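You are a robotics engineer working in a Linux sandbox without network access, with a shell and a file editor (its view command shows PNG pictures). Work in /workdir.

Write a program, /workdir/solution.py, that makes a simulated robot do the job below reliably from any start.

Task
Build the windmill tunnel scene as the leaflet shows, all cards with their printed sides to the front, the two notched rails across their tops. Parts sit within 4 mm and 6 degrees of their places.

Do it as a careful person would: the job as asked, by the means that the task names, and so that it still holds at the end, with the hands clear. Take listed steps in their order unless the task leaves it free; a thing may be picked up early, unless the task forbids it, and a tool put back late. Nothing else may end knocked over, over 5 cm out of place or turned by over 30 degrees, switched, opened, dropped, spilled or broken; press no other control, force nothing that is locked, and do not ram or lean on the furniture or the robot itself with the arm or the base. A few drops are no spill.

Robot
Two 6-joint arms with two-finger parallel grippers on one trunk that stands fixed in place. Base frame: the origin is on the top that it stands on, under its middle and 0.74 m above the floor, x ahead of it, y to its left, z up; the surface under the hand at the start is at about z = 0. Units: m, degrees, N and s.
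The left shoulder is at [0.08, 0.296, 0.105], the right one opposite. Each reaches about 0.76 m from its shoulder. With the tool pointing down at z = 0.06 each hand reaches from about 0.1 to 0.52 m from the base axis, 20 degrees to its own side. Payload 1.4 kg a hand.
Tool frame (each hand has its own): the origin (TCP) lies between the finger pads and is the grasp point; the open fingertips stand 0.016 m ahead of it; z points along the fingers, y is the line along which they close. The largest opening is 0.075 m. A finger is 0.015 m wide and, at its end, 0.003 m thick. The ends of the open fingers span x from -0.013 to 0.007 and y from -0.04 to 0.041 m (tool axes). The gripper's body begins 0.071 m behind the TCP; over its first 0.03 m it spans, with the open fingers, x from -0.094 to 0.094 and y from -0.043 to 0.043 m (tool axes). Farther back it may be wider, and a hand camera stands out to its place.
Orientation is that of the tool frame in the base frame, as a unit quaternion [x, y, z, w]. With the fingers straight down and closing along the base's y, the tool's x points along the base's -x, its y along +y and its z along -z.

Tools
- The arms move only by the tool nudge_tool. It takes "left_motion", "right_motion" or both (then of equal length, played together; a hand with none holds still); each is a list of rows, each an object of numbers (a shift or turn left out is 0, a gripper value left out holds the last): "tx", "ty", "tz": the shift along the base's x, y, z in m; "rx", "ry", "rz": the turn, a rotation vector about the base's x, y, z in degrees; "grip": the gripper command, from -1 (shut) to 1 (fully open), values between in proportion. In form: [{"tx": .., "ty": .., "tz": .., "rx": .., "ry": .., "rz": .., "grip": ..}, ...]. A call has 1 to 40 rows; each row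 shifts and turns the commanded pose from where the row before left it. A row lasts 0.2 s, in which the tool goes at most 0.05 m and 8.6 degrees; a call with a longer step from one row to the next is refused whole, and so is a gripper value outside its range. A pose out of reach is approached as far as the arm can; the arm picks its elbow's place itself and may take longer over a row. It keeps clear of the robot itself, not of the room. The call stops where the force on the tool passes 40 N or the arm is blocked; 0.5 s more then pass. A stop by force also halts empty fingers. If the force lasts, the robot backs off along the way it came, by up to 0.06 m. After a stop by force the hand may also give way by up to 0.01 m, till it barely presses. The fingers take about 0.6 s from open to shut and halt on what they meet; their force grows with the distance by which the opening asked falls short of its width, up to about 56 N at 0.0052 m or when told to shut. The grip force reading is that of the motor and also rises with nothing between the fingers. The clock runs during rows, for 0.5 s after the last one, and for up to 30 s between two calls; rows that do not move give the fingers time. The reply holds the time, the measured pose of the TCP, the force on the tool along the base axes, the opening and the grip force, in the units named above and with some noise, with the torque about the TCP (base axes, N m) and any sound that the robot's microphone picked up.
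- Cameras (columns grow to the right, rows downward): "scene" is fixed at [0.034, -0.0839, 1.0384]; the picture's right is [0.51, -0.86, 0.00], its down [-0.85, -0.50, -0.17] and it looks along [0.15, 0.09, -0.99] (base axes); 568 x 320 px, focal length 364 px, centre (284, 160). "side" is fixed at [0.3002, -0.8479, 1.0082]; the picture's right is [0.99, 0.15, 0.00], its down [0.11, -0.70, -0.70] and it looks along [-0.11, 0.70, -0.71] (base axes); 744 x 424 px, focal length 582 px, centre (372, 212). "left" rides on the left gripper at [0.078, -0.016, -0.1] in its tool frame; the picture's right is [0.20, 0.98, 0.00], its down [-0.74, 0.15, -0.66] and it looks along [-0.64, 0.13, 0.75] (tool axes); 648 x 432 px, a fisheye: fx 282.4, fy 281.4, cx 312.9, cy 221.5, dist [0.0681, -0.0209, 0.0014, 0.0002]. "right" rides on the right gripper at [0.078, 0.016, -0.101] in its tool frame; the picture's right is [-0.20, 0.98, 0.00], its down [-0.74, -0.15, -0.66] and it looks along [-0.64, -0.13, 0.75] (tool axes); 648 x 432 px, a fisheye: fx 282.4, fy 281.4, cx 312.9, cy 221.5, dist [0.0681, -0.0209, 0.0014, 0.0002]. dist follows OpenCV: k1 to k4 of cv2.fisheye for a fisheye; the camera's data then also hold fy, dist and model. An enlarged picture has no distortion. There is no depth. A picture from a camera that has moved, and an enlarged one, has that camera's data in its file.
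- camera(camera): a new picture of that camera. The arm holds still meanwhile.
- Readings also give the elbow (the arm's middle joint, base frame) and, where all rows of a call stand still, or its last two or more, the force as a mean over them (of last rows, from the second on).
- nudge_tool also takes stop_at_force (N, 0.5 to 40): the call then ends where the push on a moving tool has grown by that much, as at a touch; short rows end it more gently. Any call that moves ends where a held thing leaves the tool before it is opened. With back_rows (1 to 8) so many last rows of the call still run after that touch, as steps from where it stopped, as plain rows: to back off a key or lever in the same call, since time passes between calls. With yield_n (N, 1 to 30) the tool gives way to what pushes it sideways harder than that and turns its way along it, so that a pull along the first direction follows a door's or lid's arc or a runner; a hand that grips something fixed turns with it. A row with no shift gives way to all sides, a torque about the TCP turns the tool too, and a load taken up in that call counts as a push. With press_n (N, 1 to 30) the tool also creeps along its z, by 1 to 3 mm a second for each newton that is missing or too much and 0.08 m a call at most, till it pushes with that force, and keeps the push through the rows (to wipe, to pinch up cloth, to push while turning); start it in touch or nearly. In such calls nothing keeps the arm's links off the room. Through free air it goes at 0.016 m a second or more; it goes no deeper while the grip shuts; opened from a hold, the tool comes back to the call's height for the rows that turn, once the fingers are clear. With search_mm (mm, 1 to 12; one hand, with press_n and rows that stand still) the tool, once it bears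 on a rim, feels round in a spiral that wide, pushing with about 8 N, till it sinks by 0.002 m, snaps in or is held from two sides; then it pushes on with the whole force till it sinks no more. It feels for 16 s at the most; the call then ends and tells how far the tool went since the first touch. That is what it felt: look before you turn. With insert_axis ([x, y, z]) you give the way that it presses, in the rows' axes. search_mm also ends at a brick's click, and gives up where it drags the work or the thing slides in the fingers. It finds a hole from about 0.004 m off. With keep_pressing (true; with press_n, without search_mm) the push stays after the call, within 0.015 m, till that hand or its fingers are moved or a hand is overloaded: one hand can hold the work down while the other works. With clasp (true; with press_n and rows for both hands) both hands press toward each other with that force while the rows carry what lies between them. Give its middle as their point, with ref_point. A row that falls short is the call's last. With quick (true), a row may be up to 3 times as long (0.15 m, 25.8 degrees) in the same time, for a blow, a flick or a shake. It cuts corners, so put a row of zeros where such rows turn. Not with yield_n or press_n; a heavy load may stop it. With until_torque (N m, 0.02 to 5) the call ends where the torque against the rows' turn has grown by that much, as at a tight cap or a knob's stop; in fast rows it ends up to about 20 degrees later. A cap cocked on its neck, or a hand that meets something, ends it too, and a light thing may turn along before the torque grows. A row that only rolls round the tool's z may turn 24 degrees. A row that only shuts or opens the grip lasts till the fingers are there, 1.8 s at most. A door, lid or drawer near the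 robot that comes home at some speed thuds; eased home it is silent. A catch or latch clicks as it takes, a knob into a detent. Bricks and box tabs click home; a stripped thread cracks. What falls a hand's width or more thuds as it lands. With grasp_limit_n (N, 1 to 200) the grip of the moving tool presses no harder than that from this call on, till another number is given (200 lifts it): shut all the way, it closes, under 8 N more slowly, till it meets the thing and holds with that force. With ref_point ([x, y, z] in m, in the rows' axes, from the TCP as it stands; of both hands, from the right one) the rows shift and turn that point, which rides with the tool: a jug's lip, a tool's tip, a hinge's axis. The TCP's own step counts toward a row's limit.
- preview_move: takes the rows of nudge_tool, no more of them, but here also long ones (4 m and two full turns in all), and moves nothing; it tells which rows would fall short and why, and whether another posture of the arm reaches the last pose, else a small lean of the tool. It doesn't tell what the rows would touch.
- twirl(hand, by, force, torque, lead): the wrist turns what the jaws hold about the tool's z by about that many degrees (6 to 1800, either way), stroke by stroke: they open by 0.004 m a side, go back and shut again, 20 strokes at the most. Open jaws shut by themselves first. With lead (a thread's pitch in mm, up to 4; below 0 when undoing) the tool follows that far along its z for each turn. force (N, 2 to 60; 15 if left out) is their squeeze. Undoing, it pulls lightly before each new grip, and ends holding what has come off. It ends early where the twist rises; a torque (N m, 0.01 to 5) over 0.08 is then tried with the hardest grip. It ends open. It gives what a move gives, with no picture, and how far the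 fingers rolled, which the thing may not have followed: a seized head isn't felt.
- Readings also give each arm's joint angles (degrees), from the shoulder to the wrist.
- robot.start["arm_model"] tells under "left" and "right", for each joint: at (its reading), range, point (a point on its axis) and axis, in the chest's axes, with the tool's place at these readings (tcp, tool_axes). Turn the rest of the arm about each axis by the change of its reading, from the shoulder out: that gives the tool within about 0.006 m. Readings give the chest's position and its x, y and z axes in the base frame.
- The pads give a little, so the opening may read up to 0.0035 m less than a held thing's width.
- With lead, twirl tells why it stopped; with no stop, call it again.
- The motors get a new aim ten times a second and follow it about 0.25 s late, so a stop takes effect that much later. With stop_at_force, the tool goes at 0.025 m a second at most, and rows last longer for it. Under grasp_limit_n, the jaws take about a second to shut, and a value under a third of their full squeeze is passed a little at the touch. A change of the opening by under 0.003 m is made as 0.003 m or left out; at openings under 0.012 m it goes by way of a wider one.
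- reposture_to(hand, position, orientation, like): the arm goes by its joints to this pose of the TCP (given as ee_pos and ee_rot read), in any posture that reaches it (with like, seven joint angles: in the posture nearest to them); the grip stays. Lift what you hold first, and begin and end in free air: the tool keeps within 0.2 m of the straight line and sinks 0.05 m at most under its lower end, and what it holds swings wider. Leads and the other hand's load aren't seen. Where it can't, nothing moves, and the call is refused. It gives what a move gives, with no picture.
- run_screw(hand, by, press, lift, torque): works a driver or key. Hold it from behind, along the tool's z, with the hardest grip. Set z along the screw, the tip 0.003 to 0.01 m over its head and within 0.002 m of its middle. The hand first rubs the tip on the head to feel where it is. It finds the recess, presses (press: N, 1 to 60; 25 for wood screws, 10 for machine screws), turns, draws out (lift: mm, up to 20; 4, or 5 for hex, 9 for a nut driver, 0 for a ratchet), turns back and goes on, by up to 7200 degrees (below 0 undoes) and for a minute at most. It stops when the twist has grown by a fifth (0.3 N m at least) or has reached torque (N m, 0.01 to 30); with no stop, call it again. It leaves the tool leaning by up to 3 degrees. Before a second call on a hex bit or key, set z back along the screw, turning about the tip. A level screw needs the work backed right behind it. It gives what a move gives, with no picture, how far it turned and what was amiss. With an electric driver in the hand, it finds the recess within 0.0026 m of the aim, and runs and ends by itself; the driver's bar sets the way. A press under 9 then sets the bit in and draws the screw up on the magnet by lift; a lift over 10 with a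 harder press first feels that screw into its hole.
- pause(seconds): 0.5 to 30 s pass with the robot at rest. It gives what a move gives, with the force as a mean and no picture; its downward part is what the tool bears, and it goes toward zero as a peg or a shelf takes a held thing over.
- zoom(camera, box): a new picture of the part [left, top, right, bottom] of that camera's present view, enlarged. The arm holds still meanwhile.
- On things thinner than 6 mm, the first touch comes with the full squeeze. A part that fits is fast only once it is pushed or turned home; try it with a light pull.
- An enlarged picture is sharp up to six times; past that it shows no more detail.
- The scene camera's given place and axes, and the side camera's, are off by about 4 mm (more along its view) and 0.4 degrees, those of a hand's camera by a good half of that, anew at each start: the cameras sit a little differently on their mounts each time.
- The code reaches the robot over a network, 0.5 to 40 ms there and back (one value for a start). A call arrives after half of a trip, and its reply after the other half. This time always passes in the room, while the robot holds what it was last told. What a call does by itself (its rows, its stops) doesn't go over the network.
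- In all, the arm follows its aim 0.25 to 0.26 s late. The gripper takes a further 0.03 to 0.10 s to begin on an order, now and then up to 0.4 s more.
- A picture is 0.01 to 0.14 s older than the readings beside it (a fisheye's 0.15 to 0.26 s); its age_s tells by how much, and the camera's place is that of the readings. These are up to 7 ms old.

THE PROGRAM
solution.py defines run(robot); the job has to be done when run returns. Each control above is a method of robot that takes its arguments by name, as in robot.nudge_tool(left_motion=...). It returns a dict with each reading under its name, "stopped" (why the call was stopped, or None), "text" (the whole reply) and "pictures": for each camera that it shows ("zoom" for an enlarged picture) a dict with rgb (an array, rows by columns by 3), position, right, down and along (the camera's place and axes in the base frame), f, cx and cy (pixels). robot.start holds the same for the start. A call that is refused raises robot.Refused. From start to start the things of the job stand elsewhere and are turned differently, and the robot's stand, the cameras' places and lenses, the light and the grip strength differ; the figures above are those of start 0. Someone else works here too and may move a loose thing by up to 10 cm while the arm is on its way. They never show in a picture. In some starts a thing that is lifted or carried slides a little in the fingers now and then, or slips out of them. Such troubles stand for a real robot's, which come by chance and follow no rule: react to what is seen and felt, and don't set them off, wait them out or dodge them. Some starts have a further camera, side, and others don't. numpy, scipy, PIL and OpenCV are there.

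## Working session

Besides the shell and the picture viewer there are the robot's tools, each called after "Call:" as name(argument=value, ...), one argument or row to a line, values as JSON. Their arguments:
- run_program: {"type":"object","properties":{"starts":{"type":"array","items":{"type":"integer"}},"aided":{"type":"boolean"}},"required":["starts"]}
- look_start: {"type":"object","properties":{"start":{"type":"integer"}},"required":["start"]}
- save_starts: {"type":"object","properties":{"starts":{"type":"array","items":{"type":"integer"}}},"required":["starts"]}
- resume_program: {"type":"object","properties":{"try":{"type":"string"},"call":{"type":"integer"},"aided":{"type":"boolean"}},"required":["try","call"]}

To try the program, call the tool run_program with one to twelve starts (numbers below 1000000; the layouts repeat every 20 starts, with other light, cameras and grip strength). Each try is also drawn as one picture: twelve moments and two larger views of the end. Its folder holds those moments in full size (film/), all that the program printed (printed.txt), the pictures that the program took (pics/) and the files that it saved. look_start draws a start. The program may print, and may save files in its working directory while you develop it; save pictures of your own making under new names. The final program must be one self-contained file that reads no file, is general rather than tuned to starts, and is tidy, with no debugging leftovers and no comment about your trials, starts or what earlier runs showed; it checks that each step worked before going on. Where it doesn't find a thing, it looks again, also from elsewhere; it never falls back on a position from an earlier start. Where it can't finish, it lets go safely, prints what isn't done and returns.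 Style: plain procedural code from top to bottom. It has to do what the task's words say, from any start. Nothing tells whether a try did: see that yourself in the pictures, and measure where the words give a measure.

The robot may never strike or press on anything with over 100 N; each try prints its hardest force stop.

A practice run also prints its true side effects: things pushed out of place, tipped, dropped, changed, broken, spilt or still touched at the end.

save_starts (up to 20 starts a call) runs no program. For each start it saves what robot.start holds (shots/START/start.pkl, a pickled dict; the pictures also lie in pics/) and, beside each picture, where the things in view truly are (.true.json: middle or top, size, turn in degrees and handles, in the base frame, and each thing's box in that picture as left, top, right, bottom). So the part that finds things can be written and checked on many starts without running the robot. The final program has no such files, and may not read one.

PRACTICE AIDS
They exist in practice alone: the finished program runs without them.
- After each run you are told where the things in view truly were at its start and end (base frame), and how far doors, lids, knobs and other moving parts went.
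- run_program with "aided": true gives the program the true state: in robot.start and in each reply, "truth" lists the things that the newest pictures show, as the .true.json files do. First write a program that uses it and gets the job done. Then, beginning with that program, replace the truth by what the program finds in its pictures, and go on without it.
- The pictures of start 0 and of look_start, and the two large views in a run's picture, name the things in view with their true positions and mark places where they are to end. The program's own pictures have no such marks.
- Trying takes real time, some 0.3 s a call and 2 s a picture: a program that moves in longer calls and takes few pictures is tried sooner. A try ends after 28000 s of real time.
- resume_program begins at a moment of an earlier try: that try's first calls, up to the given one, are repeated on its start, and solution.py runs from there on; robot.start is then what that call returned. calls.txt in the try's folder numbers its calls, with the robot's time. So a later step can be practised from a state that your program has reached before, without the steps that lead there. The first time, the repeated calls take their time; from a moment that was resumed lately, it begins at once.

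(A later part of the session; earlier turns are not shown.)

```bash
cd /workdir && cat src/h_task.py src/c_shapes.py; cat dev/meas.py
```

```text
# ---------------------------------------------------------------- grasps and seats
# A seat is the name of a base or rack, or None for the table, with a pose in that thing's frame.

# For each kind: the opening to come and go with, and how far the part is lifted to be out of its seat.
OPENING = dict(card=14 * MM, title=8 * MM, rail=24 * MM, fallen=34 * MM, light=52 * MM)
LIFT = dict(card=20 * MM, title=20 * MM, rail=19 * MM, fallen=19 * MM, light=14 * MM)


def grasps_of(kind):
    """Tool poses in the part's frame, and what each costs."""
    raised = lambda tilt: 7 * MM * abs(np.sin(tilt * DEG))         # a tilted fingertip dips by one corner
    if kind == "card":
        spots = [(shift(0, y * MM, CARD_H - 18 * MM) @ turn(X, tilt * DEG) @ turn(Z, side * np.pi / 2),
                  (y / 45) ** 2 + (tilt / 40) ** 2 + 0.5 * min(max(0, side * tilt) / 20, 1.5) ** 2)
                 for y in range(-30, 31, 15) for tilt in range(-45, 46, 5) for side in (-1, 1)]
    elif kind == "title":
        spots = [(shift(0, y * MM, TITLE_H - 9 * MM) @ turn(X, tilt * DEG) @ turn(Z, side * np.pi / 2), (y / 40) ** 2)
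                 for y in (-27, -18, -9, 0, 9, 18, 27) for tilt in range(-56, 57, 4) for side in (-1, 1)
                 if abs(tilt) < 35 or y * tilt < 0 and abs(y) > 20]
    elif kind == "rail":
        spots = [(shift(x * MM, 0, RAIL_H - 8.5 * MM + raised(tilt)) @ turn(Y, tilt * DEG) @ turn(Z, side),
                  (x / 30) ** 2 + (tilt / 30) ** 2)
                 for x in (-22, 0, 22) for tilt in range(-40, 41, 5) for side in (0, np.pi)]
    elif kind == "fallen":                                          # these leave its other half to the other hand
        spots = [(turn(Z, side) @ shift(x * MM, 0, 3 * MM + raised(tilt)) @ turn(Y, tilt * DEG), (tilt / 30) ** 2)
                 for x in (-44, 22, 44) for tilt in range(-30, 31, 5) for side in (0, np.pi) if x > 0 or tilt <= 0]
    else:
        spots = [(shift(z=BASE_TOP - RECESS_FLOOR + 1.5 * MM + raised(tilt)) @ turn(Z, yaw * DEG) @ turn(Y, tilt * DEG),
                  (tilt / 20) ** 2) for yaw in range(0, 360, 20) for tilt in range(-30, 31, 10)]
    return np.array([T @ turn(Y, np.pi) @ shift(z=-TIP) for T, _ in spots]), np.array([cost for _, cost in spots])


def pose_of(cell, seat):
    return cell["things"][seat[0]]["T"] @ seat[1] if seat[0] else seat[1]


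def seat_of(cell, item):
    """Where the part stands, with the lean that it has in its slot taken out."""
    if not item["on"]:
        return None, item["T"]
    local = inv(cell["things"][item["on"]]["T"]) @ item["T"]
    return item["on"], level(local, local[2, 3])


def ways_of(kind, seat):
    """The ways into or out of a seat: the part's lowest and highest pose in the seat's frame, and a cost.

    A card may lean as far as its slot allows, which extends the arm's reach. The title card's slot lies so
    close to the cards and rails that the hand may have to lean away and let the card slide home by itself."""
    up = shift(z=LIFT[kind])
    ways = [(np.eye(4), up, 0.0)]
    if kind == "card":
        ways += [(turn(Y, s * 1.2 * DEG), up @ turn(Y, s * 4 * DEG), 0.6) for s in (-1, 1)]
    if kind == "title" and seat[0] == "base":
        ways += [(shift(z=short * MM) @ turn(Y, -lean * DEG), up @ turn(Y, -lean * DEG), lean / 12)
                 for lean, short in ((4, 8), (7, 10.5), (10, 11.5))]
    return ways


def merits(cell, arm, item, seat, grasps, spare=1):
    """For each way and grasp, how comfortably the arm can take the part from this seat or set it there.

    It has to have so many degrees and millimetres to spare."""
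    kind, rows = item["kind"], []
    skip = [item["name"]] + (ORDER if kind == "rail" and seat[0] else [seat[0]] if kind in ("light", "title") else [])
    for *ends, cost in ways_of(kind, seat):
        low, high = [joints_for(arm, pose_of(cell, seat) @ end @ grasps) for end in ends]
        room = np.minimum(slack(arm, low, 24 * DEG), slack(arm, high, 24 * DEG))
        merit, good = np.full(len(grasps), -np.inf), room > spare * DEG
        if good.any():
            gap = clearance(cell, arm, low[good], OPENING[kind], skip=skip, floor=-5 * MM) / MM
            tight = 5 / (np.maximum(room[good] / DEG, 0) + 1) + 8 / (np.maximum(gap, 0) + 1) - np.minimum(gap, 0)
            merit[good] = np.where(gap > spare, -tight, -np.inf)
        rows.append(merit - cost)
    return np.array(rows)


def places_of(cell, name):
    """Where the part belongs on the base; a list, as some parts may be turned.

    A fallen rail first has to get to the other hand: high between the arms, on end, its top toward that hand."""
    if cell["things"][name]["kind"] == "fallen":
        meeting = shift(0.33, 0, 0.32) @ turn(Y, 15 * DEG)
        return [(None, meeting @ frame([s * Z, unit(X + s * Y), unit(s * Y - X)], 0 * Z)) for s in (-1, 1)]
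    if name == "light":
        return [("base", shift(RECESS_X, 0, RECESS_FLOOR) @ turn(Z, yaw * DEG)) for yaw in range(0, 360, 20)]
    if name.startswith("rail"):
        taken = [np.sign(seat_of(cell, t)[1][1, 3]) for t in cell["things"].values()
                 if t["kind"] == "rail" and t["on"] and t["name"] != name]
        return [("base", shift(-11 * MM, side * RAIL_Y, RAIL_SEAT) @ turn(Z, yaw))
                for side in (-1, 1) for yaw in (0, np.pi) if side not in taken]
    return [("base", shift(SLOT_X[name], 0, BASE_FLOOR))]


def stations(cell, item):
    """Free slots, or free spots on the table, where the part can be put down to be taken anew."""
    others = [t for t in cell["things"].values() if t is not item]
    if item["kind"] in ("card", "title"):
        seats = [(t["name"], shift(x, 0, t["shape"]["floor"]) @ turn(Z, yaw))
                 for t in others if t["kind"] in ("base", "rack")
                 for x in t["shape"][item["kind"] + " slots"] for yaw in (0, np.pi)]
        return [s for s in seats if all(np.linalg.norm(pose_of(cell, s)[:3, 3] - t["T"][:3, 3]) > 8 * MM
                                        for t in others if t["on"])]
    seats = [(None, on_table(x, y, yaw * DEG)) for x in (0.15, 0.2, 0.25, 0.3) for y in np.arange(-0.15, 0.31, 0.075)
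             for yaw in (range(0, 360, 45) if item["kind"] in RAILS else [0])]
    outline = lattice(item["shape"]["low"], item["shape"]["high"], 0.017)
    return [s for s in seats if all(box_distance(*box_of(t), moved(s[1], outline)).min() > 0.025 for t in others)]


def next_move(cell, item, places):
    """The arm, grasp and seat with which the part's best route to one of its places begins, and whether it ends there.

    If no single grasp serves well both where it is and where it belongs, the route leads over stations."""
    arms, (grasps, cost), carrier = list(cell["arms"].values()), grasps_of(item["kind"]), holding(cell, item)
    if carrier:
        grasps, cost = np.vstack([grasps, inv(carrier["in_hand"])[None]]), np.r_[cost, 0]

    def rated(seats, setting=None):
        """For each seat, arm and grasp, its merit, less a penalty for grasps like those that have failed there."""
        table = np.array([[merits(cell, arm, item, seat, grasps).max(axis=0) for arm in arms] for seat in seats])
        for side, failed, while_setting in item["failures"]:
            if while_setting == setting:
                alike = abs(grasps - failed)[:, :3, :3].max(axis=(1, 2)) < 0.2
                table[:, list(cell["arms"]).index(side)] -= 2.5 * alike
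        return table - cost / 2

    def best_move(least):
        while (total := source + table + onward[:, None, None]).max() > least:
            s, a, g = np.unravel_index(total.argmax(), total.shape)
            note("==", item["name"], arms[a]["side"], "merit %.1f %.1f" % (total.max(), onward[s]), seats[s][0], seats[s][1][:2, 3] / MM, grasps[g][:3, 2], moved(grasps[g], TIP * Z) / MM)
            if not carrier and not permitted(cell, arms[a], item, seat_of(cell, item), grasps[g]):
                source[a, g] = -np.inf
            elif not permitted(cell, arms[a], item, seats[s], grasps[g]):
                table[s, a, g] = -np.inf
            else:
                return arms[a], grasps[g], seats[s], s < len(places)

    if carrier:
        source = np.array([[-np.inf] * (len(grasps) - 1) + [0 if arm is carrier else -np.inf] for arm in arms])
    else:
        source = rated([seat_of(cell, item)], False)[0]
    seats, table, onward = list(places), rated(places, True), np.zeros(len(places))
    if move := best_move(-4.5):
        return move
    if free := stations(cell, item):
        seats, table, onward = seats + free, np.vstack([table, rated(free)]), np.r_[onward, [-np.inf] * len(free)]
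        for _ in range(2):
            best = (table + onward[:, None, None]).max(axis=0)
            onward = np.maximum(onward, (table + best).max(axis=(1, 2)) - 1)
    if move := best_move(-np.inf):
        return move
    raise Trouble("no grasp for the %s" % item["name"])


def best_way(cell, arm, item, seat, grasp):
    """The part's lowest and highest pose in the seat's frame for this grasp."""
    merit = merits(cell, arm, item, seat, grasp[None], -2.5)[:, 0]
    if not np.isfinite(merit.max()):
        raise Trouble("no room for the hand with this grasp of the %s" % item["name"])
    return ways_of(item["kind"], seat)[merit.argmax()][:2]


def permitted(cell, arm, item, seat, grasp):
    """Whether the robot would let the hand go to this seat, or a little nearer to its body, and rise from it."""
    low, high = [pose_of(cell, seat) @ end @ grasp for end in best_way(cell, arm, item, seat, grasp)]
    over = leaning(arm, shift(z=0.03) @ high, moved(high, TIP * Z) + 0.03 * Z)
    nearer = [shift(*6 * MM * unit((body - low[:3, 3]) * (1, 1, 0))) @ low for body in (np.zeros(3), arm["point"][0])]
    tests = [np.clip(joints_for(arm, T), *(arm["limits"] + (DEG, -DEG)).T) for T in [high] + nearer]
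    return over is not None and all(allowed(cell, arm, q) for q in tests + [over])

# ---------------------------------------------------------------- the kit's shapes
# Every part has its origin in the middle of its underside, z up and x toward the back of the scene.

ORDER = ["blue", "red", "green", "yellow", "pink", "cream"]         # from the back slot forward
SLOT_X = dict(zip(ORDER + ["title"], np.array([44, 22, 0, -22, -44, -66, -95]) * MM))
BASE_TOP, BASE_FLOOR = 24 * MM, 8 * MM
RACK_TOP, RACK_FLOOR, RACK_PITCH = 19 * MM, 5 * MM, 36 * MM
CARD_W, CARD_H, CARD_T = 130 * MM, 116 * MM, 2.6 * MM
TITLE_W, TITLE_H, TITLE_T = 70 * MM, 36 * MM, 2.3 * MM
RAIL_L, RAIL_H, RAIL_T, RAIL_Y = 136 * MM, 24 * MM, 12 * MM, 45 * MM
LIGHT_R, LIGHT_H, RECESS_X, RECESS_R = 19 * MM, 17 * MM, 82 * MM, 20.7 * MM
RECESS_FLOOR, RAIL_SEAT = 15.5 * MM, BASE_FLOOR + CARD_H - 14.5 * MM
CHAMFER, SLOT_W = 1 * MM, 2.8 * MM
CORNERS = ((-1, -1), (1, -1), (1, 1), (-1, 1))
RAILS = ("rail", "fallen")      # the kinds of a rail that stands on its notches and of one that lies on its side
ON_SIDE = shift(0, RAIL_H / 2, RAIL_T / 2) @ turn(X, np.pi / 2)     # the first kind's frame in that of the second
OUTLINE, LIP = 0, 1             # kinds of edge: between two faces of a part, or round a dark opening


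def box_corners(low, high):
    return np.array([[x, y, z] for x in (low[0], high[0]) for y in (low[1], high[1]) for z in (low[2], high[2])])


def prism_edges(ring, across, thickness, closed=True):
    """Edges (end, end, normal, normal, kind) of a flat part; its ring has the material on its left."""
    ring, half, edges = np.array(ring, float), across * thickness / 2, []
    sides = list(zip(ring, np.roll(ring, -1, axis=0)))[:None if closed else -1]
    normals = [unit(np.cross(b - a, across)) for a, b in sides]
    for i, (a, b) in enumerate(sides):
        edges += [(a + s * half, b + s * half, normals[i], s * across, OUTLINE) for s in (-1, 1)]
        if (closed or i) and np.cross(normals[i - 1], normals[i]) @ across > 0.4:
            edges.append((a - half, a + half, normals[i - 1], normals[i], OUTLINE))
    return edges


def block_edges(length, width, bottom, top):
    ring = [(i * length / 2, j * width / 2, (bottom + top) / 2) for i, j in CORNERS]
    return prism_edges(ring, Z, top - bottom)


def lip_edges(ring):
    """Edges round an opening in a level top; the second normal points into the opening."""
    ring = np.array(ring, float)
    return [(a, b, Z, unit(np.cross(Z, b - a)), LIP) for a, b in zip(ring, np.roll(ring, -1, axis=0))]


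def slot_edges(x, length, width, top):
    return lip_edges([(x + i * width / 2, j * length / 2, top - CHAMFER) for i, j in CORNERS])


def circle(radius, z, x=0.0, n=20):
    a = np.arange(n) * 2 * np.pi / n
    return np.stack([x + radius * np.cos(a), radius * np.sin(a), z + 0 * a], axis=1)


def make_shape(edges, low, high, colour, probes=(), piece=14 * MM):
    """Cuts the edges into short pieces. Probes are points that show the part's colour."""
    rows = []
    for a, b, n1, n2, kind in edges:
        n = max(1, round(np.linalg.norm(b - a) / piece))
        rows += [np.r_[a + (b - a) * (i + 0.5) / n, (b - a) / n / 2, n1, n2, kind] for i in range(n)]
    return dict(pieces=np.array(rows), low=np.array(low, float), high=np.array(high, float), colour=colour,
                probes=np.array(probes if colour else (), float).reshape(-1, 3))


def base_shape():
    edges, probes = block_edges(0.218, 0.152, 2 * MM, BASE_TOP), []
    for name, x in SLOT_X.items():
        edges += slot_edges(x, (TITLE_W if name == "title" else CARD_W) + 1 * MM, SLOT_W, BASE_TOP)
    edges += lip_edges(circle(RECESS_R, BASE_TOP - CHAMFER, RECESS_X, 12))
    probes = [(x, y, BASE_TOP) for x in np.arange(-99, 100, 22) * MM for y in np.linspace(-70, 70, 5) * MM]
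    shape = make_shape(edges, (-0.109, -0.076, 0), (0.109, 0.076, BASE_TOP), "brown", probes, 20 * MM)
    return {**shape, "floor": BASE_FLOOR, "card slots": [SLOT_X[name] for name in ORDER], "title slots": []}


def rack_shape(slots):
    """The rack with four slots has a short one in front, for the title card."""
    length, x = slots * RACK_PITCH - 8 * MM, (np.arange(slots) - (slots - 1) / 2) * RACK_PITCH
    edges = block_edges(length, 0.148, 0, RACK_TOP)
    for at in x:
        edges += slot_edges(at, (CARD_W if at in x[-3:] else TITLE_W) + 2.4 * MM, SLOT_W, RACK_TOP)
    shape = make_shape(edges, (-length / 2, -0.074, 0), (length / 2, 0.074, RACK_TOP), None, piece=18 * MM)
    return {**shape, "floor": RACK_FLOOR, "card slots": x[-3:], "title slots": x}


def card_shape(colour):
    w, h = CARD_W / 2, CARD_H
    notch = np.array([(8.5, 0), (6.5, 2), (6.5, 5), (-6.5, 5), (-6.5, 2), (-8.5, 0)]) * MM
    ring = [(-w, 0), (w, 0), (w, h)] + [(c + y, h - d) for c in (RAIL_Y, -RAIL_Y) for y, d in notch] + [(-w, h)]
    probes = [(0, y * MM, h) for y in (-62, -56, *range(-34, 35, 5), 56, 62)]
    return make_shape(prism_edges([(0, y, z) for y, z in ring], X, CARD_T), (-CARD_T / 2, -w, 0), (CARD_T / 2, w, h),
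                      colour, probes)


def title_shape():
    w, h = TITLE_W / 2, TITLE_H
    edges = prism_edges([(0, -w, 0), (0, w, 0), (0, w, h), (0, -w, h)], X, TITLE_T)
    return make_shape(edges, (-TITLE_T / 2, -w, 0), (TITLE_T / 2, w, h), "white",
                      [(0, y * MM, h - 2 * MM) for y in range(-30, 31, 6)], 8 * MM)


def rail_shape():
    notch = [(-5.8, 0), (-1.4, 5.8), (-1.4, 9.5), (1.4, 9.5), (1.4, 5.8), (5.8, 0)]
    ring = [(-68, 0)] + [(c + x, z) for c in range(-55, 56, 22) for x, z in notch] + [(68, 0), (68, 24), (-68, 24)]
    edges = [e for e in prism_edges([(x * MM, 0, z * MM) for x, z in ring], -Y, RAIL_T)
             if e[0][1] == e[1][1] or abs(e[0][0]) > 65 * MM]           # not those that cross inside the notches
    edges += [e for e in edges if min(abs(e[0][0]), abs(e[1][0])) > 65 * MM]            # the ends count twice
    return make_shape(edges, (-RAIL_L / 2, -RAIL_T / 2, 0), (RAIL_L / 2, RAIL_T / 2, RAIL_H), None, piece=12 * MM)


def fallen_shape():
    rows, half = rail_shape()["pieces"], np.array([RAIL_L, RAIL_H, 0]) / 2
    rows[:, :12] = (rows[:, :12].reshape(-1, 4, 3) @ ON_SIDE[:3, :3].T).reshape(-1, 12)
    rows[:, :3] += ON_SIDE[:3, 3]
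    return dict(rail_shape(), pieces=rows, low=-half, high=half + RAIL_T * Z)


def light_shape():
    r = LIGHT_R
    return make_shape(prism_edges(circle(r * 1.02, LIGHT_H / 2), Z, LIGHT_H), (-r, -r, 0), (r, r, LIGHT_H), "white",
                      circle(r * 0.7, LIGHT_H, n=10), 20 * MM)


def thing(name, kind, shape, T=shift(z=-1), on=None, rest=None):
    """A part, with the base or rack that it stands in, its seat's pose there, and how far off its pose may be.

    It is upset once a fall may have left it anyhow; its perch is then the height of what it has landed on."""
    return dict(name=name, kind=kind, shape=shape, T=T, on=on, rest=rest, doubt=5 * MM, missed=0, failures=[],
                home=False, upset=False, perch=0.0)


def make_kit():
    """The base and the full racks, kept under the table till they are found. The cards get their names later."""
    parts = [thing("base", "base", base_shape())]
    for rack in (thing("rack 2", "rack", rack_shape(4)), thing("rack 1", "rack", rack_shape(3))):
        parts.append(rack)
        for x in rack["shape"]["title slots"]:
            name, kind, shape = (("card %d" % len(parts), "card", card_shape(None)) if x in rack["shape"]["card slots"]
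                                 else ("title", "title", title_shape()))
            parts.append(thing(name, kind, shape, on=rack["name"], rest=shift(x, 0, RACK_FLOOR)))
    return {part["name"]: part for part in parts}


def loose_parts():
    parts = [thing("light", "light", light_shape())] + [thing("rail %d" % n, "rail", rail_shape()) for n in (1, 2)]
    return {part["name"]: part for part in parts}


# The finger, seen from the side: distance from its tip, its thickness, and its far edge along the tool's x.
FINGER = np.array([[0, 2.5, -8], [12, 4.5, -19], [25, 7.5, -31], [35, 11, -39], [45, 15, -49], [57, 20, -62],
                   [70, 26, -94], [88, 28, -99]]) * MM
TIP = 16 * MM


def hand_hulls(opening):
    """Convex pieces of the gripper in the tool frame, as corner points."""
    hulls = [box_corners((-0.1, -0.047, -0.097), (0.007, 0.047, -0.073))]
    for s in (-1, 1):
        for part in (FINGER[:3], FINGER[2:6], FINGER[5:]):
            hulls.append(np.array([(x, s * (opening / 2 + y), TIP - d) for d, thick, far in part
                                   for x in (far, 7 * MM) for y in (0, thick)]))
    return hulls

import sys, numpy as np
# each line: start; base x y yaw; cream pink yellow green red blue title light rail rail as x y (mm)
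X = [-66, -44, -22, 0, 22, 44, -95, 82, -11, -11]
for line in sys.stdin:
    v = np.array(line.split(), float); s, b, yaw, p = v[0], v[1:3], np.radians(v[3] + 90), v[4:].reshape(-1, 2)
    l = (p - b) @ np.array([[np.cos(yaw), -np.sin(yaw)], [np.sin(yaw), np.cos(yaw)]])
    want = np.c_[X, [0] * 8 + list(45 * np.sign(l[8:, 1]))]
    print(int(s), np.linalg.norm(l - want, axis=1).round(1))
```

Call:
run_program(
  starts=[23,92,93,94,96,97,98,99,101,102,125,146],
)

```text
start 23: the program ran to its end; ended at 912 s after 664 calls; force stops 0; side effects: none; picture: runs/037_start23/film.png
truly, at the start (base frame, m): slotted base middle [0.221, 0.113, 0.012], turned -87.0 degrees; cream arch card middle [0.45, 0.279, 0.063], turned -96.0 degrees; pink tulip card middle [0.41, -0.121, 0.063], turned -100.0 degrees; yellow fence card middle [0.379, 0.286, 0.063], turned -96.0 degrees; green tree card middle [0.446, -0.127, 0.063], turned -100.0 degrees; red windmill card middle [0.375, -0.115, 0.063], turned -100.0 degrees; blue sky card middle [0.414, 0.283, 0.063], turned -96.0 degrees; white title card middle [0.337, -0.108, 0.023], turned -100.0 degrees; battery tea light middle [0.204, -0.025, 0.018], turned -104.0 degrees; notched top rail middle [0.186, 0.285, 0.012], turned -8.0 degrees; notched top rail middle [0.274, 0.294, 0.012], turned 9.0 degrees; spacing stick middle [0.36, -0.29, 0.007], turned 0.0 degrees; spacing stick middle [0.36, -0.345, 0.007], turned 0.0 degrees; card rack middle [0.416, 0.283, 0.01], turned -96.0 degrees; letter d block middle [0.365, -0.417, 0.012], turned -90.0 degrees; letter t block middle [0.44, -0.417, 0.012], turned -90.0 degrees
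truly, at the end (base frame, m): slotted base middle [0.221, 0.113, 0.012], turned -87.0 degrees; cream arch card middle [0.155, 0.109, 0.066], turned -87.0 degrees; pink tulip card middle [0.177, 0.11, 0.066], turned -87.0 degrees; yellow fence card middle [0.199, 0.112, 0.066], turned -87.0 degrees; green tree card middle [0.221, 0.112, 0.066], turned -87.0 degrees; red windmill card middle [0.243, 0.114, 0.066], turned -87.0 degrees; blue sky card middle [0.265, 0.115, 0.066], turned -87.0 degrees; white title card middle [0.127, 0.108, 0.026], turned -87.0 degrees; battery tea light middle [0.303, 0.117, 0.033], turned -62.0 degrees; notched top rail middle [0.213, 0.067, 0.121], turned 93.0 degrees; notched top rail middle [0.208, 0.157, 0.121], turned 93.0 degrees; red clamp bar middle [0.238, -0.63, 0.005], turned -90.0 degrees; thumb nut middle [0.227, -0.48, 0.006], turned 90.0 degrees; brad tin middle [0.305, 0.655, 0.008], turned -80.0 degrees; letter e block middle [0.29, -0.485, 0.012], turned -90.0 degrees; fern stamp middle [0.305, 0.74, 0.009], turned -96.0 degrees
The scene is built.

start 92: the program ran to its end; ended at 934 s after 688 calls; force stops 0; side effects: none; picture: runs/037_start92/film.png
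truly, at the start (base frame, m): slotted base middle [0.335, 0.102, 0.012], turned -83.0 degrees; cream arch card middle [0.429, 0.312, 0.063], turned -94.0 degrees; pink tulip card middle [0.368, -0.085, 0.063], turned -94.0 degrees; yellow fence card middle [0.357, 0.318, 0.063], turned -94.0 degrees; green tree card middle [0.404, -0.087, 0.063], turned -94.0 degrees; red windmill card middle [0.332, -0.082, 0.063], turned -94.0 degrees; blue sky card middle [0.393, 0.315, 0.063], turned -94.0 degrees; white title card middle [0.294, -0.079, 0.023], turned -94.0 degrees; battery tea light middle [0.139, 0.123, 0.018], turned 2.0 degrees; notched top rail middle [0.129, 0.234, 0.012], turned 0.0 degrees; notched top rail middle [0.191, 0.238, 0.012], turned 5.0 degrees; spacing stick middle [0.36, -0.29, 0.007], turned 0.0 degrees; spacing stick middle [0.36, -0.345, 0.007], turned 0.0 degrees; card rack middle [0.395, 0.315, 0.01], turned -94.0 degrees; letter d block middle [0.365, -0.417, 0.012], turned -90.0 degrees; letter t block middle [0.44, -0.417, 0.012], turned -90.0 degrees
truly, at the end (base frame, m): slotted base middle [0.335, 0.102, 0.012], turned -83.0 degrees; cream arch card middle [0.27, 0.094, 0.066], turned -83.0 degrees; pink tulip card middle [0.292, 0.097, 0.066], turned -83.0 degrees; yellow fence card middle [0.314, 0.099, 0.066], turned -83.0 degrees; green tree card middle [0.335, 0.101, 0.066], turned -83.0 degrees; red windmill card middle [0.357, 0.104, 0.066], turned -83.0 degrees; blue sky card middle [0.379, 0.107, 0.066], turned -83.0 degrees; white title card middle [0.241, 0.09, 0.026], turned -83.0 degrees; battery tea light middle [0.416, 0.111, 0.033], turned 130.0 degrees; notched top rail middle [0.33, 0.055, 0.121],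 turned -83.0 degrees; notched top rail middle [0.319, 0.145, 0.121], turned 97.0 degrees; red clamp bar middle [0.238, -0.63, 0.005], turned -90.0 degrees; brad tin middle [0.305, 0.655, 0.008], turned -80.0 degrees; letter e block middle [0.29, -0.485, 0.012], turned -90.0 degrees; letter n block middle [0.29, -0.417, 0.012], turned -90.0 degrees; fern stamp middle [0.305, 0.74, 0.009], turned -96.0 degrees
The scene is built.

start 93: the program ran to its end; ended at 1427 s after 1037 calls; force stops 0; side effects: none; picture: runs/037_start93/film.png
truly, at the start (base frame, m): slotted base middle [0.375, 0.1, 0.012], turned -84.0 degrees; cream arch card middle [0.474, 0.314, 0.063], turned -89.0 degrees; pink tulip card middle [0.446, -0.128, 0.063], turned -108.0 degrees; yellow fence card middle [0.402, 0.313, 0.063], turned -89.0 degrees; green tree card middle [0.48, -0.14, 0.063], turned -108.0 degrees; red windmill card middle [0.412, -0.117, 0.063], turned -108.0 degrees; blue sky card middle [0.438, 0.313, 0.063], turned -89.0 degrees; white title card middle [0.376, -0.105, 0.023], turned -108.0 degrees; battery tea light middle [0.146, 0.068, 0.018], turned -102.0 degrees; notched top rail middle [0.187, 0.29, 0.012], turned -36.0 degrees; notched top rail middle [0.295, 0.295, 0.012], turned -5.0 degrees; spacing stick middle [0.36, -0.29, 0.007], turned 0.0 degrees; spacing stick middle [0.36, -0.345, 0.007], turned 0.0 degrees; letter d block middle [0.365, -0.417, 0.012], turned -90.0 degrees; letter t block middle [0.44, -0.417, 0.012], turned -90.0 degrees; card rack middle [0.439, 0.313, 0.01], turned -89.0 degrees
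truly, at the end (base frame, m): slotted base middle [0.375, 0.101, 0.012], turned -84.0 degrees; cream arch card middle [0.309, 0.093, 0.066], turned -83.0 degrees; pink tulip card middle [0.331, 0.096, 0.066], turned -84.0 degrees; yellow fence card middle [0.353, 0.098, 0.066], turned -83.0 degrees; green tree card middle [0.375, 0.101, 0.066], turned -83.0 degrees; red windmill card middle [0.397, 0.103, 0.066], turned -84.0 degrees; blue sky card middle [0.419, 0.105, 0.066], turned -83.0 degrees; white title card middle [0.257, 0.09, 0.014], turned -84.0 degrees; battery tea light middle [0.456, 0.11, 0.033], turned -135.0 degrees; notched top rail middle [0.359, 0.144, 0.121], turned -84.0 degrees; notched top rail middle [0.37, 0.055, 0.121], turned -84.0 degrees; red clamp bar middle [0.238, -0.63, 0.005], turned -90.0 degrees; brad tin middle [0.305, 0.655, 0.008], turned -80.0 degrees; letter e block middle [0.29, -0.485, 0.012], turned -90.0 degrees; fern stamp middle [0.305, 0.74, 0.009], turned -96.0 degrees; letter n block middle [0.29, -0.417, 0.012], turned -90.0 degrees
Setback: the rail 1 has slipped out of the hand
Setback: the rail 1 has slipped out of the hand
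Setback: the title isn't all the way home
Setback: the fingers have missed the title
Setback: the fingers have missed the title
Setback: the fingers have missed the title
Setback: the base isn't where it was
Setback: the base isn't where it was
Setback: the base isn't where it was
Stopped: too many setbacks
Not in place: title

start 94: the program ran to its end; ended at 938 s after 681 calls; force stops 0; side effects: none; picture: runs/037_start94/film.png
truly, at the start (base frame, m): slotted base middle [0.4, 0.101, 0.012], turned -85.0 degrees; cream arch card middle [0.445, 0.282, 0.063], turned -92.0 degrees; pink tulip card middle [0.426, -0.118, 0.063], turned -65.0 degrees; yellow fence card middle [0.373, 0.285, 0.063], turned -92.0 degrees; green tree card middle [0.458, -0.102, 0.063], turned -65.0 degrees; red windmill card middle [0.393, -0.133, 0.063], turned -65.0 degrees; blue sky card middle [0.409, 0.284, 0.063], turned -92.0 degrees; white title card middle [0.359, -0.149, 0.023], turned -65.0 degrees; battery tea light middle [0.155, 0.098, 0.018], turned -91.0 degrees; notched top rail middle [0.219, 0.293, 0.012], turned 28.0 degrees; notched top rail middle [0.31, 0.319, 0.012], turned 6.0 degrees; spacing stick middle [0.36, -0.29, 0.007], turned 0.0 degrees; spacing stick middle [0.36, -0.345, 0.007], turned 0.0 degrees; card rack middle [0.411, 0.283, 0.01], turned -92.0 degrees; letter d block middle [0.365, -0.417, 0.012], turned -90.0 degrees; letter t block middle [0.44, -0.417, 0.012], turned -90.0 degrees
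truly, at the end (base frame, m): slotted base middle [0.4, 0.101, 0.012], turned -85.0 degrees; cream arch card middle [0.334, 0.095, 0.066], turned -85.0 degrees; pink tulip card middle [0.356, 0.097, 0.066], turned -85.0 degrees; yellow fence card middle [0.378, 0.099, 0.066], turned -85.0 degrees; green tree card middle [0.4, 0.101, 0.066], turned -85.0 degrees; red windmill card middle [0.422, 0.103, 0.066], turned -85.0 degrees; blue sky card middle [0.444, 0.105, 0.066], turned -85.0 degrees; white title card middle [0.305, 0.092, 0.026], turned -85.0 degrees; battery tea light middle [0.48, 0.108, 0.033], turned -25.0 degrees; notched top rail middle [0.385, 0.144, 0.121], turned 95.0 degrees; notched top rail middle [0.393, 0.055, 0.121], turned -85.0 degrees; red clamp bar middle [0.238, -0.63, 0.005], turned -90.0 degrees; thumb nut middle [0.227, -0.48, 0.006], turned 90.0 degrees; letter e block middle [0.29, -0.485, 0.012], turned -90.0 degrees; brad tin middle [0.305, 0.655, 0.008], turned -80.0 degrees; letter n block middle [0.29, -0.417, 0.012], turned -90.0 degrees
The scene is built.

start 96: the program ran to its end; ended at 937 s after 699 calls; force stops 0; side effects: none; picture: runs/037_start96/film.png
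truly, at the start (base frame, m): slotted base middle [0.35, 0.089, 0.012], turned -86.0 degrees; cream arch card middle [0.437, 0.293, 0.063], turned -92.0 degrees; pink tulip card middle [0.434, -0.141, 0.063], turned -118.0 degrees; yellow fence card middle [0.365, 0.295, 0.063], turned -92.0 degrees; green tree card middle [0.466, -0.158, 0.063], turned -118.0 degrees; red windmill card middle [0.402, -0.124, 0.063], turned -118.0 degrees; blue sky card middle [0.401, 0.294, 0.063], turned -92.0 degrees; white title card middle [0.369, -0.106, 0.023], turned -118.0 degrees; battery tea light middle [0.201, -0.064, 0.018], turned -128.0 degrees; notched top rail middle [0.174, 0.159, 0.012], turned -9.0 degrees; notched top rail middle [0.268, 0.306, 0.012], turned 130.0 degrees; spacing stick middle [0.36, -0.29, 0.007], turned 0.0 degrees; spacing stick middle [0.36, -0.345, 0.007], turned 0.0 degrees; card rack middle [0.402, 0.294, 0.01], turned -92.0 degrees; letter d block middle [0.365, -0.417, 0.012], turned -90.0 degrees; letter t block middle [0.44, -0.417, 0.012], turned -90.0 degrees
truly, at the end (base frame, m): slotted base middle [0.35, 0.089, 0.012], turned -86.0 degrees; cream arch card middle [0.284, 0.083, 0.066], turned -86.0 degrees; pink tulip card middle [0.306, 0.085, 0.066], turned -85.0 degrees; yellow fence card middle [0.328, 0.086, 0.066], turned -86.0 degrees; green tree card middle [0.35, 0.088, 0.066], turned -85.0 degrees; red windmill card middle [0.372, 0.09, 0.066], turned -85.0 degrees; blue sky card middle [0.394, 0.092, 0.066], turned -85.0 degrees; white title card middle [0.255, 0.081, 0.026], turned -86.0 degrees; battery tea light middle [0.431, 0.095, 0.033], turned -103.0 degrees; notched top rail middle [0.343, 0.043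, 0.121], turned 95.0 degrees; notched top rail middle [0.335, 0.132, 0.121], turned 95.0 degrees; red clamp bar middle [0.238, -0.63, 0.005], turned -90.0 degrees; thumb nut middle [0.227, -0.48, 0.006], turned 90.0 degrees; brad tin middle [0.305, 0.655, 0.008], turned -80.0 degrees; letter e block middle [0.29, -0.485, 0.012], turned -90.0 degrees; fern stamp middle [0.305, 0.74, 0.009], turned -96.0 degrees
The scene is built.

start 97: the program ran to its end; ended at 1282 s after 938 calls; force stops 0; side effects: none; picture: runs/037_start97/film.png
truly, at the start (base frame, m): slotted base middle [0.405, 0.097, 0.012], turned 94.0 degrees; cream arch card middle [0.492, 0.288, 0.063], turned -97.0 degrees; pink tulip card middle [0.384, -0.095, 0.063], turned -61.0 degrees; yellow fence card middle [0.42, 0.296, 0.063], turned -97.0 degrees; green tree card middle [0.415, -0.078, 0.063], turned -61.0 degrees; red windmill card middle [0.353, -0.113, 0.063], turned -61.0 degrees; blue sky card middle [0.456, 0.292, 0.063], turned -97.0 degrees; white title card middle [0.32, -0.131, 0.023], turned -61.0 degrees; battery tea light middle [0.171, 0.101, 0.018], turned 24.0 degrees; notched top rail middle [0.239, 0.213, 0.012], turned -20.0 degrees; notched top rail middle [0.352, 0.287, 0.012], turned -18.0 degrees; spacing stick middle [0.36, -0.29, 0.007], turned 0.0 degrees; spacing stick middle [0.36, -0.345, 0.007], turned 0.0 degrees; card rack middle [0.458, 0.292, 0.01], turned -97.0 degrees; letter d block middle [0.365, -0.417, 0.012], turned -90.0 degrees; letter t block middle [0.44, -0.417, 0.012], turned -90.0 degrees
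truly, at the end (base frame, m): slotted base middle [0.405, 0.097, 0.012], turned 94.0 degrees; cream arch card middle [0.471, 0.101, 0.066], turned 94.0 degrees; pink tulip card middle [0.449, 0.1, 0.066], turned 94.0 degrees; yellow fence card middle [0.427, 0.098, 0.066], turned 94.0 degrees; green tree card middle [0.406, 0.097, 0.066], turned 94.0 degrees; red windmill card middle [0.384, 0.095, 0.066], turned 94.0 degrees; blue sky card middle [0.362, 0.094, 0.066], turned 94.0 degrees; white title card middle [0.5, 0.103, 0.026], turned 94.0 degrees; battery tea light middle [0.325, 0.092, 0.033], turned -92.0 degrees; notched top rail middle [0.42, 0.053, 0.121], turned 94.0 degrees; notched top rail middle [0.413, 0.142, 0.121], turned -86.0 degrees; red clamp bar middle [0.238, -0.63, 0.005], turned -90.0 degrees; thumb nut middle [0.227, -0.48, 0.006], turned 90.0 degrees; letter e block middle [0.29, -0.485, 0.012], turned -90.0 degrees; brad tin middle [0.305, 0.655, 0.008], turned -80.0 degrees; letter n block middle [0.29, -0.417, 0.012], turned -90.0 degrees
The scene is built.

start 98: the program ran to its end; ended at 957 s after 694 calls; force stops 0; side effects: none; picture: runs/037_start98/film.png
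truly, at the start (base frame, m): slotted base middle [0.332, 0.091, 0.012], turned -91.0 degrees; cream arch card middle [0.424, 0.284, 0.063], turned -99.0 degrees; pink tulip card middle [0.382, -0.137, 0.063], turned -80.0 degrees; yellow fence card middle [0.353, 0.295, 0.063], turned -99.0 degrees; green tree card middle [0.418, -0.131, 0.063], turned -80.0 degrees; red windmill card middle [0.347, -0.143, 0.063], turned -80.0 degrees; blue sky card middle [0.388, 0.29, 0.063], turned -99.0 degrees; white title card middle [0.31, -0.15, 0.023], turned -80.0 degrees; battery tea light middle [0.186, -0.083, 0.018], turned -97.0 degrees; notched top rail middle [0.201, 0.279, 0.012], turned 2.0 degrees; notched top rail middle [0.254, 0.297, 0.012], turned 5.0 degrees; spacing stick middle [0.36, -0.29, 0.007], turned 0.0 degrees; spacing stick middle [0.36, -0.345, 0.007], turned 0.0 degrees; card rack middle [0.39, 0.289, 0.01], turned -99.0 degrees; letter d block middle [0.365, -0.417, 0.012], turned -90.0 degrees; letter t block middle [0.44, -0.417, 0.012], turned -90.0 degrees
truly, at the end (base frame, m): slotted base middle [0.332, 0.091, 0.012], turned -91.0 degrees; cream arch card middle [0.267, 0.092, 0.066], turned -92.0 degrees; pink tulip card middle [0.289, 0.092, 0.066], turned -91.0 degrees; yellow fence card middle [0.311, 0.091, 0.066], turned -92.0 degrees; green tree card middle [0.333, 0.091, 0.066], turned -91.0 degrees; red windmill card middle [0.355, 0.09, 0.066], turned -91.0 degrees; blue sky card middle [0.377, 0.09, 0.066], turned -91.0 degrees; white title card middle [0.238, 0.093, 0.026], turned -91.0 degrees; battery tea light middle [0.414, 0.089, 0.033], turned 122.0 degrees; notched top rail middle [0.321, 0.046, 0.121],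 turned -92.0 degrees; notched top rail middle [0.323, 0.136, 0.121], turned 88.0 degrees; red clamp bar middle [0.238, -0.63, 0.005], turned -90.0 degrees; thumb nut middle [0.227, -0.48, 0.006], turned 90.0 degrees; letter e block middle [0.29, -0.485, 0.012], turned -90.0 degrees; brad tin middle [0.305, 0.655, 0.008], turned -80.0 degrees; letter n block middle [0.29, -0.417, 0.012], turned -90.0 degrees
The scene is built.

start 99: the program ran to its end; ended at 943 s after 699 calls; force stops 0; side effects: none; picture: runs/037_start99/film.png
truly, at the start (base frame, m): slotted base middle [0.338, 0.151, 0.012], turned -96.0 degrees; cream arch card middle [0.407, 0.335, 0.063], turned -104.0 degrees; pink tulip card middle [0.384, -0.048, 0.063], turned -104.0 degrees; yellow fence card middle [0.337, 0.353, 0.063], turned -104.0 degrees; green tree card middle [0.419, -0.057, 0.063], turned -104.0 degrees; red windmill card middle [0.349, -0.039, 0.063], turned -104.0 degrees; blue sky card middle [0.372, 0.344, 0.063], turned -104.0 degrees; white title card middle [0.312, -0.03, 0.023], turned -104.0 degrees; battery tea light middle [0.153, -0.022, 0.018], turned -109.0 degrees; notched top rail middle [0.173, 0.25, 0.012], turned -169.0 degrees; notched top rail middle [0.249, 0.323, 0.012], turned 24.0 degrees; letter t block middle [0.39, -0.367, 0.012], turned -90.0 degrees; spacing stick middle [0.31, -0.295, 0.007], turned 0.0 degrees; spacing stick middle [0.31, -0.24, 0.007], turned 0.0 degrees; letter d block middle [0.315, -0.367, 0.012], turned -90.0 degrees; letter a block middle [0.39, -0.435, 0.012], turned -90.0 degrees
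truly, at the end (base frame, m): slotted base middle [0.339, 0.151, 0.012], turned -96.0 degrees; cream arch card middle [0.273, 0.158, 0.066], turned -96.0 degrees; pink tulip card middle [0.295, 0.156, 0.066], turned -96.0 degrees; yellow fence card middle [0.317, 0.153, 0.066], turned -96.0 degrees; green tree card middle [0.339, 0.151, 0.066], turned -96.0 degrees; red windmill card middle [0.361, 0.148, 0.066], turned -96.0 degrees; blue sky card middle [0.382, 0.146, 0.066], turned -96.0 degrees; white title card middle [0.244, 0.161, 0.026], turned -96.0 degrees; battery tea light middle [0.42, 0.142, 0.033], turned -95.0 degrees; notched top rail middle [0.323, 0.108, 0.121], turned -96.0 degrees; notched top rail middle [0.332, 0.197, 0.121], turned 84.0 degrees; red clamp bar middle [0.188, -0.58, 0.005], turned -90.0 degrees; thumb nut middle [0.177, -0.43, 0.006], turned 90.0 degrees; letter e block middle [0.24, -0.435, 0.012], turned -90.0 degrees; brad tin middle [0.255, 0.705, 0.008], turned -80.0 degrees; letter n block middle [0.24, -0.367, 0.012], turned -90.0 degrees
The scene is built.

start 101: the program ran to its end; ended at 1036 s after 738 calls; force stops 0; side effects: none; picture: runs/037_start101/film.png
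truly, at the start (base frame, m): slotted base middle [0.325, 0.128, 0.012], turned -94.0 degrees; cream arch card middle [0.416, 0.345, 0.063], turned -107.0 degrees; pink tulip card middle [0.395, -0.088, 0.063], turned -101.0 degrees; yellow fence card middle [0.347, 0.366, 0.063], turned -107.0 degrees; green tree card middle [0.43, -0.095, 0.063], turned -101.0 degrees; red windmill card middle [0.359, -0.081, 0.063], turned -101.0 degrees; blue sky card middle [0.381, 0.356, 0.063], turned -107.0 degrees; white title card middle [0.322, -0.074, 0.023], turned -101.0 degrees; battery tea light middle [0.086, 0.083, 0.018], turned -95.0 degrees; notched top rail middle [0.165, 0.32, 0.012], turned -16.0 degrees; notched top rail middle [0.262, 0.303, 0.012], turned 172.0 degrees; letter t block middle [0.39, -0.367, 0.012], turned -90.0 degrees; spacing stick middle [0.31, -0.295, 0.007], turned 0.0 degrees; spacing stick middle [0.31, -0.24, 0.007], turned 0.0 degrees; letter d block middle [0.315, -0.367, 0.012], turned -90.0 degrees; letter a block middle [0.39, -0.435, 0.012], turned -90.0 degrees
truly, at the end (base frame, m): slotted base middle [0.325, 0.128, 0.012], turned -94.0 degrees; cream arch card middle [0.259, 0.132, 0.066], turned -94.0 degrees; pink tulip card middle [0.281, 0.131, 0.066], turned -94.0 degrees; yellow fence card middle [0.303, 0.129, 0.066], turned -94.0 degrees; green tree card middle [0.325, 0.127, 0.066], turned -94.0 degrees; red windmill card middle [0.347, 0.126, 0.066], turned -94.0 degrees; blue sky card middle [0.369, 0.124, 0.066], turned -94.0 degrees; white title card middle [0.23, 0.134, 0.026], turned -94.0 degrees; battery tea light middle [0.406, 0.122, 0.033], turned 161.0 degrees; notched top rail middle [0.311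, 0.083, 0.121], turned -94.0 degrees; notched top rail middle [0.317, 0.173, 0.121], turned -94.0 degrees; red clamp bar middle [0.188, -0.58, 0.005], turned -90.0 degrees; thumb nut middle [0.177, -0.43, 0.006], turned 90.0 degrees; letter e block middle [0.24, -0.435, 0.012], turned -90.0 degrees; brad tin middle [0.255, 0.705, 0.008], turned -80.0 degrees; letter n block middle [0.24, -0.367, 0.012], turned -90.0 degrees
Setback: the light isn't all the way home
The scene is built.

start 102: the program ran to its end; ended at 987 s after 775 calls; force stops 0; side effects: none; picture: runs/037_start102/film.png
truly, at the start (base frame, m): slotted base middle [0.382, 0.072, 0.012], turned -89.0 degrees; cream arch card middle [0.422, 0.277, 0.063], turned -87.0 degrees; pink tulip card middle [0.363, -0.132, 0.063], turned -103.0 degrees; yellow fence card middle [0.35, 0.273, 0.063], turned -87.0 degrees; green tree card middle [0.398, -0.14, 0.063], turned -103.0 degrees; red windmill card middle [0.328, -0.124, 0.063], turned -103.0 degrees; blue sky card middle [0.386, 0.275, 0.063], turned -87.0 degrees; white title card middle [0.291, -0.116, 0.023], turned -103.0 degrees; battery tea light middle [0.176, -0.065, 0.018], turned -136.0 degrees; notched top rail middle [0.194, 0.3, 0.012], turned 32.0 degrees; notched top rail middle [0.288, 0.28, 0.012], turned 178.0 degrees; card rack middle [0.388, 0.275, 0.01], turned -87.0 degrees; spacing stick middle [0.36, -0.29, 0.007], turned 0.0 degrees; spacing stick middle [0.36, -0.345, 0.007], turned 0.0 degrees; letter d block middle [0.365, -0.417, 0.012], turned -90.0 degrees; letter t block middle [0.44, -0.417, 0.012], turned -90.0 degrees
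truly, at the end (base frame, m): slotted base middle [0.382, 0.072, 0.012], turned -89.0 degrees; cream arch card middle [0.316, 0.07, 0.066], turned -89.0 degrees; pink tulip card middle [0.338, 0.071, 0.066], turned -89.0 degrees; yellow fence card middle [0.36, 0.072, 0.066], turned -89.0 degrees; green tree card middle [0.382, 0.072, 0.066], turned -89.0 degrees; red windmill card middle [0.404, 0.072, 0.066], turned -89.0 degrees; blue sky card middle [0.426, 0.072, 0.066], turned -89.0 degrees; white title card middle [0.287, 0.071, 0.026], turned -89.0 degrees; battery tea light middle [0.463, 0.074, 0.033], turned 65.0 degrees; notched top rail middle [0.37, 0.117, 0.121], turned 91.0 degrees; notched top rail middle [0.372, 0.027, 0.121], turned -89.0 degrees; red clamp bar middle [0.238, -0.63, 0.005], turned -90.0 degrees; thumb nut middle [0.227, -0.48, 0.006], turned 90.0 degrees; brad tin middle [0.305, 0.655, 0.008], turned -80.0 degrees; letter e block middle [0.29, -0.485, 0.012], turned -90.0 degrees; fern stamp middle [0.305, 0.74, 0.009], turned -96.0 degrees
The scene is built.

start 125: the program ran to its end; ended at 932 s after 681 calls; force stops 0; side effects: none; picture: runs/037_start125/film.png
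truly, at the start (base frame, m): slotted base middle [0.31, 0.044, 0.012], turned -80.0 degrees; cream arch card middle [0.42, 0.244, 0.063], turned -91.0 degrees; pink tulip card middle [0.335, -0.151, 0.063], turned -84.0 degrees; yellow fence card middle [0.344, 0.245, 0.063], turned -91.0 degrees; green tree card middle [0.371, -0.148, 0.063], turned -84.0 degrees; red windmill card middle [0.299, -0.155, 0.063], turned -84.0 degrees; blue sky card middle [0.38, 0.244, 0.063], turned -91.0 degrees; white title card middle [0.262, -0.158, 0.023], turned -84.0 degrees; battery tea light middle [0.102, -0.01, 0.018], turned -165.0 degrees; notched top rail middle [0.185, 0.259, 0.012], turned 7.0 degrees; notched top rail middle [0.236, 0.221, 0.012], turned -5.0 degrees; card rack middle [0.382, 0.244, 0.01], turned -91.0 degrees; spacing stick middle [0.31, -0.34, 0.007], turned 0.0 degrees; spacing stick middle [0.31, -0.395, 0.007], turned 0.0 degrees; card rack middle [0.316, -0.153, 0.01], turned -84.0 degrees; letter t block middle [0.39, -0.467, 0.012], turned -90.0 degrees
truly, at the end (base frame, m): slotted base middle [0.31, 0.044, 0.012], turned -80.0 degrees; cream arch card middle [0.245, 0.033, 0.066], turned -80.0 degrees; pink tulip card middle [0.266, 0.036, 0.066], turned -80.0 degrees; yellow fence card middle [0.288, 0.04, 0.066], turned -80.0 degrees; green tree card middle [0.31, 0.044, 0.066], turned -80.0 degrees; red windmill card middle [0.332, 0.048, 0.066], turned -80.0 degrees; blue sky card middle [0.353, 0.052, 0.066], turned -80.0 degrees; white title card middle [0.216, 0.029, 0.026], turned -80.0 degrees; battery tea light middle [0.39, 0.058, 0.033], turned 4.0 degrees; notched top rail middle [0.307, -0.002, 0.121], turned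 -80.0 degrees; notched top rail middle [0.291, 0.086, 0.121], turned 100.0 degrees; thumb nut middle [0.177, -0.53, 0.006], turned 90.0 degrees; letter e block middle [0.24, -0.535, 0.012], turned -90.0 degrees; red clamp bar middle [0.188, -0.68, 0.005], turned -90.0 degrees; letter n block middle [0.24, -0.467, 0.012], turned -90.0 degrees; brad tin middle [0.255, 0.605, 0.008], turned -80.0 degrees
The scene is built.

start 146: the program ran to its end; ended at 930 s after 700 calls; force stops 0; side effects: none; picture: runs/037_start146/film.png
truly, at the start (base frame, m): slotted base middle [0.281, 0.136, 0.012], turned -90.0 degrees; cream arch card middle [0.38, 0.351, 0.063], turned -80.0 degrees; pink tulip card middle [0.319, -0.073, 0.063], turned -117.0 degrees; yellow fence card middle [0.309, 0.339, 0.063], turned -80.0 degrees; green tree card middle [0.351, -0.089, 0.063], turned -117.0 degrees; red windmill card middle [0.287, -0.057, 0.063], turned -117.0 degrees; blue sky card middle [0.345, 0.345, 0.063], turned -80.0 degrees; white title card middle [0.253, -0.04, 0.023], turned -117.0 degrees; battery tea light middle [0.09, 0.066, 0.018], turned -139.0 degrees; notched top rail middle [0.169, 0.305, 0.012], turned 9.0 degrees; notched top rail middle [0.228, 0.317, 0.012], turned 3.0 degrees; letter t block middle [0.39, -0.367, 0.012], turned -90.0 degrees; card rack middle [0.346, 0.345, 0.01], turned -80.0 degrees; spacing stick middle [0.31, -0.295, 0.007], turned 0.0 degrees; spacing stick middle [0.31, -0.24, 0.007], turned 0.0 degrees; letter d block middle [0.315, -0.367, 0.012], turned -90.0 degrees
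truly, at the end (base frame, m): slotted base middle [0.281, 0.136, 0.012], turned -90.0 degrees; cream arch card middle [0.215, 0.136, 0.066], turned -90.0 degrees; pink tulip card middle [0.237, 0.135, 0.066], turned -90.0 degrees; yellow fence card middle [0.259, 0.136, 0.066], turned -90.0 degrees; green tree card middle [0.281, 0.136, 0.066], turned -90.0 degrees; red windmill card middle [0.303, 0.135, 0.066], turned -90.0 degrees; blue sky card middle [0.325, 0.135, 0.066], turned -90.0 degrees; white title card middle [0.186, 0.136, 0.026], turned -90.0 degrees; battery tea light middle [0.362, 0.135, 0.033], turned 136.0 degrees; notched top rail middle [0.27, 0.09, 0.121], turned -90.0 degrees; notched top rail middle [0.27, 0.18, 0.121], turned 90.0 degrees; red clamp bar middle [0.188, -0.58, 0.005], turned -90.0 degrees; brad tin middle [0.255, 0.705, 0.008], turned -80.0 degrees; type chase middle [0.325, -0.58, 0.013], turned -90.0 degrees; letter n block middle [0.24, -0.367, 0.012], turned -90.0 degrees; leaf block middle [0.315, -0.435, 0.012], turned -90.0 degrees
Setback: the light isn't where it was
The scene is built.
```

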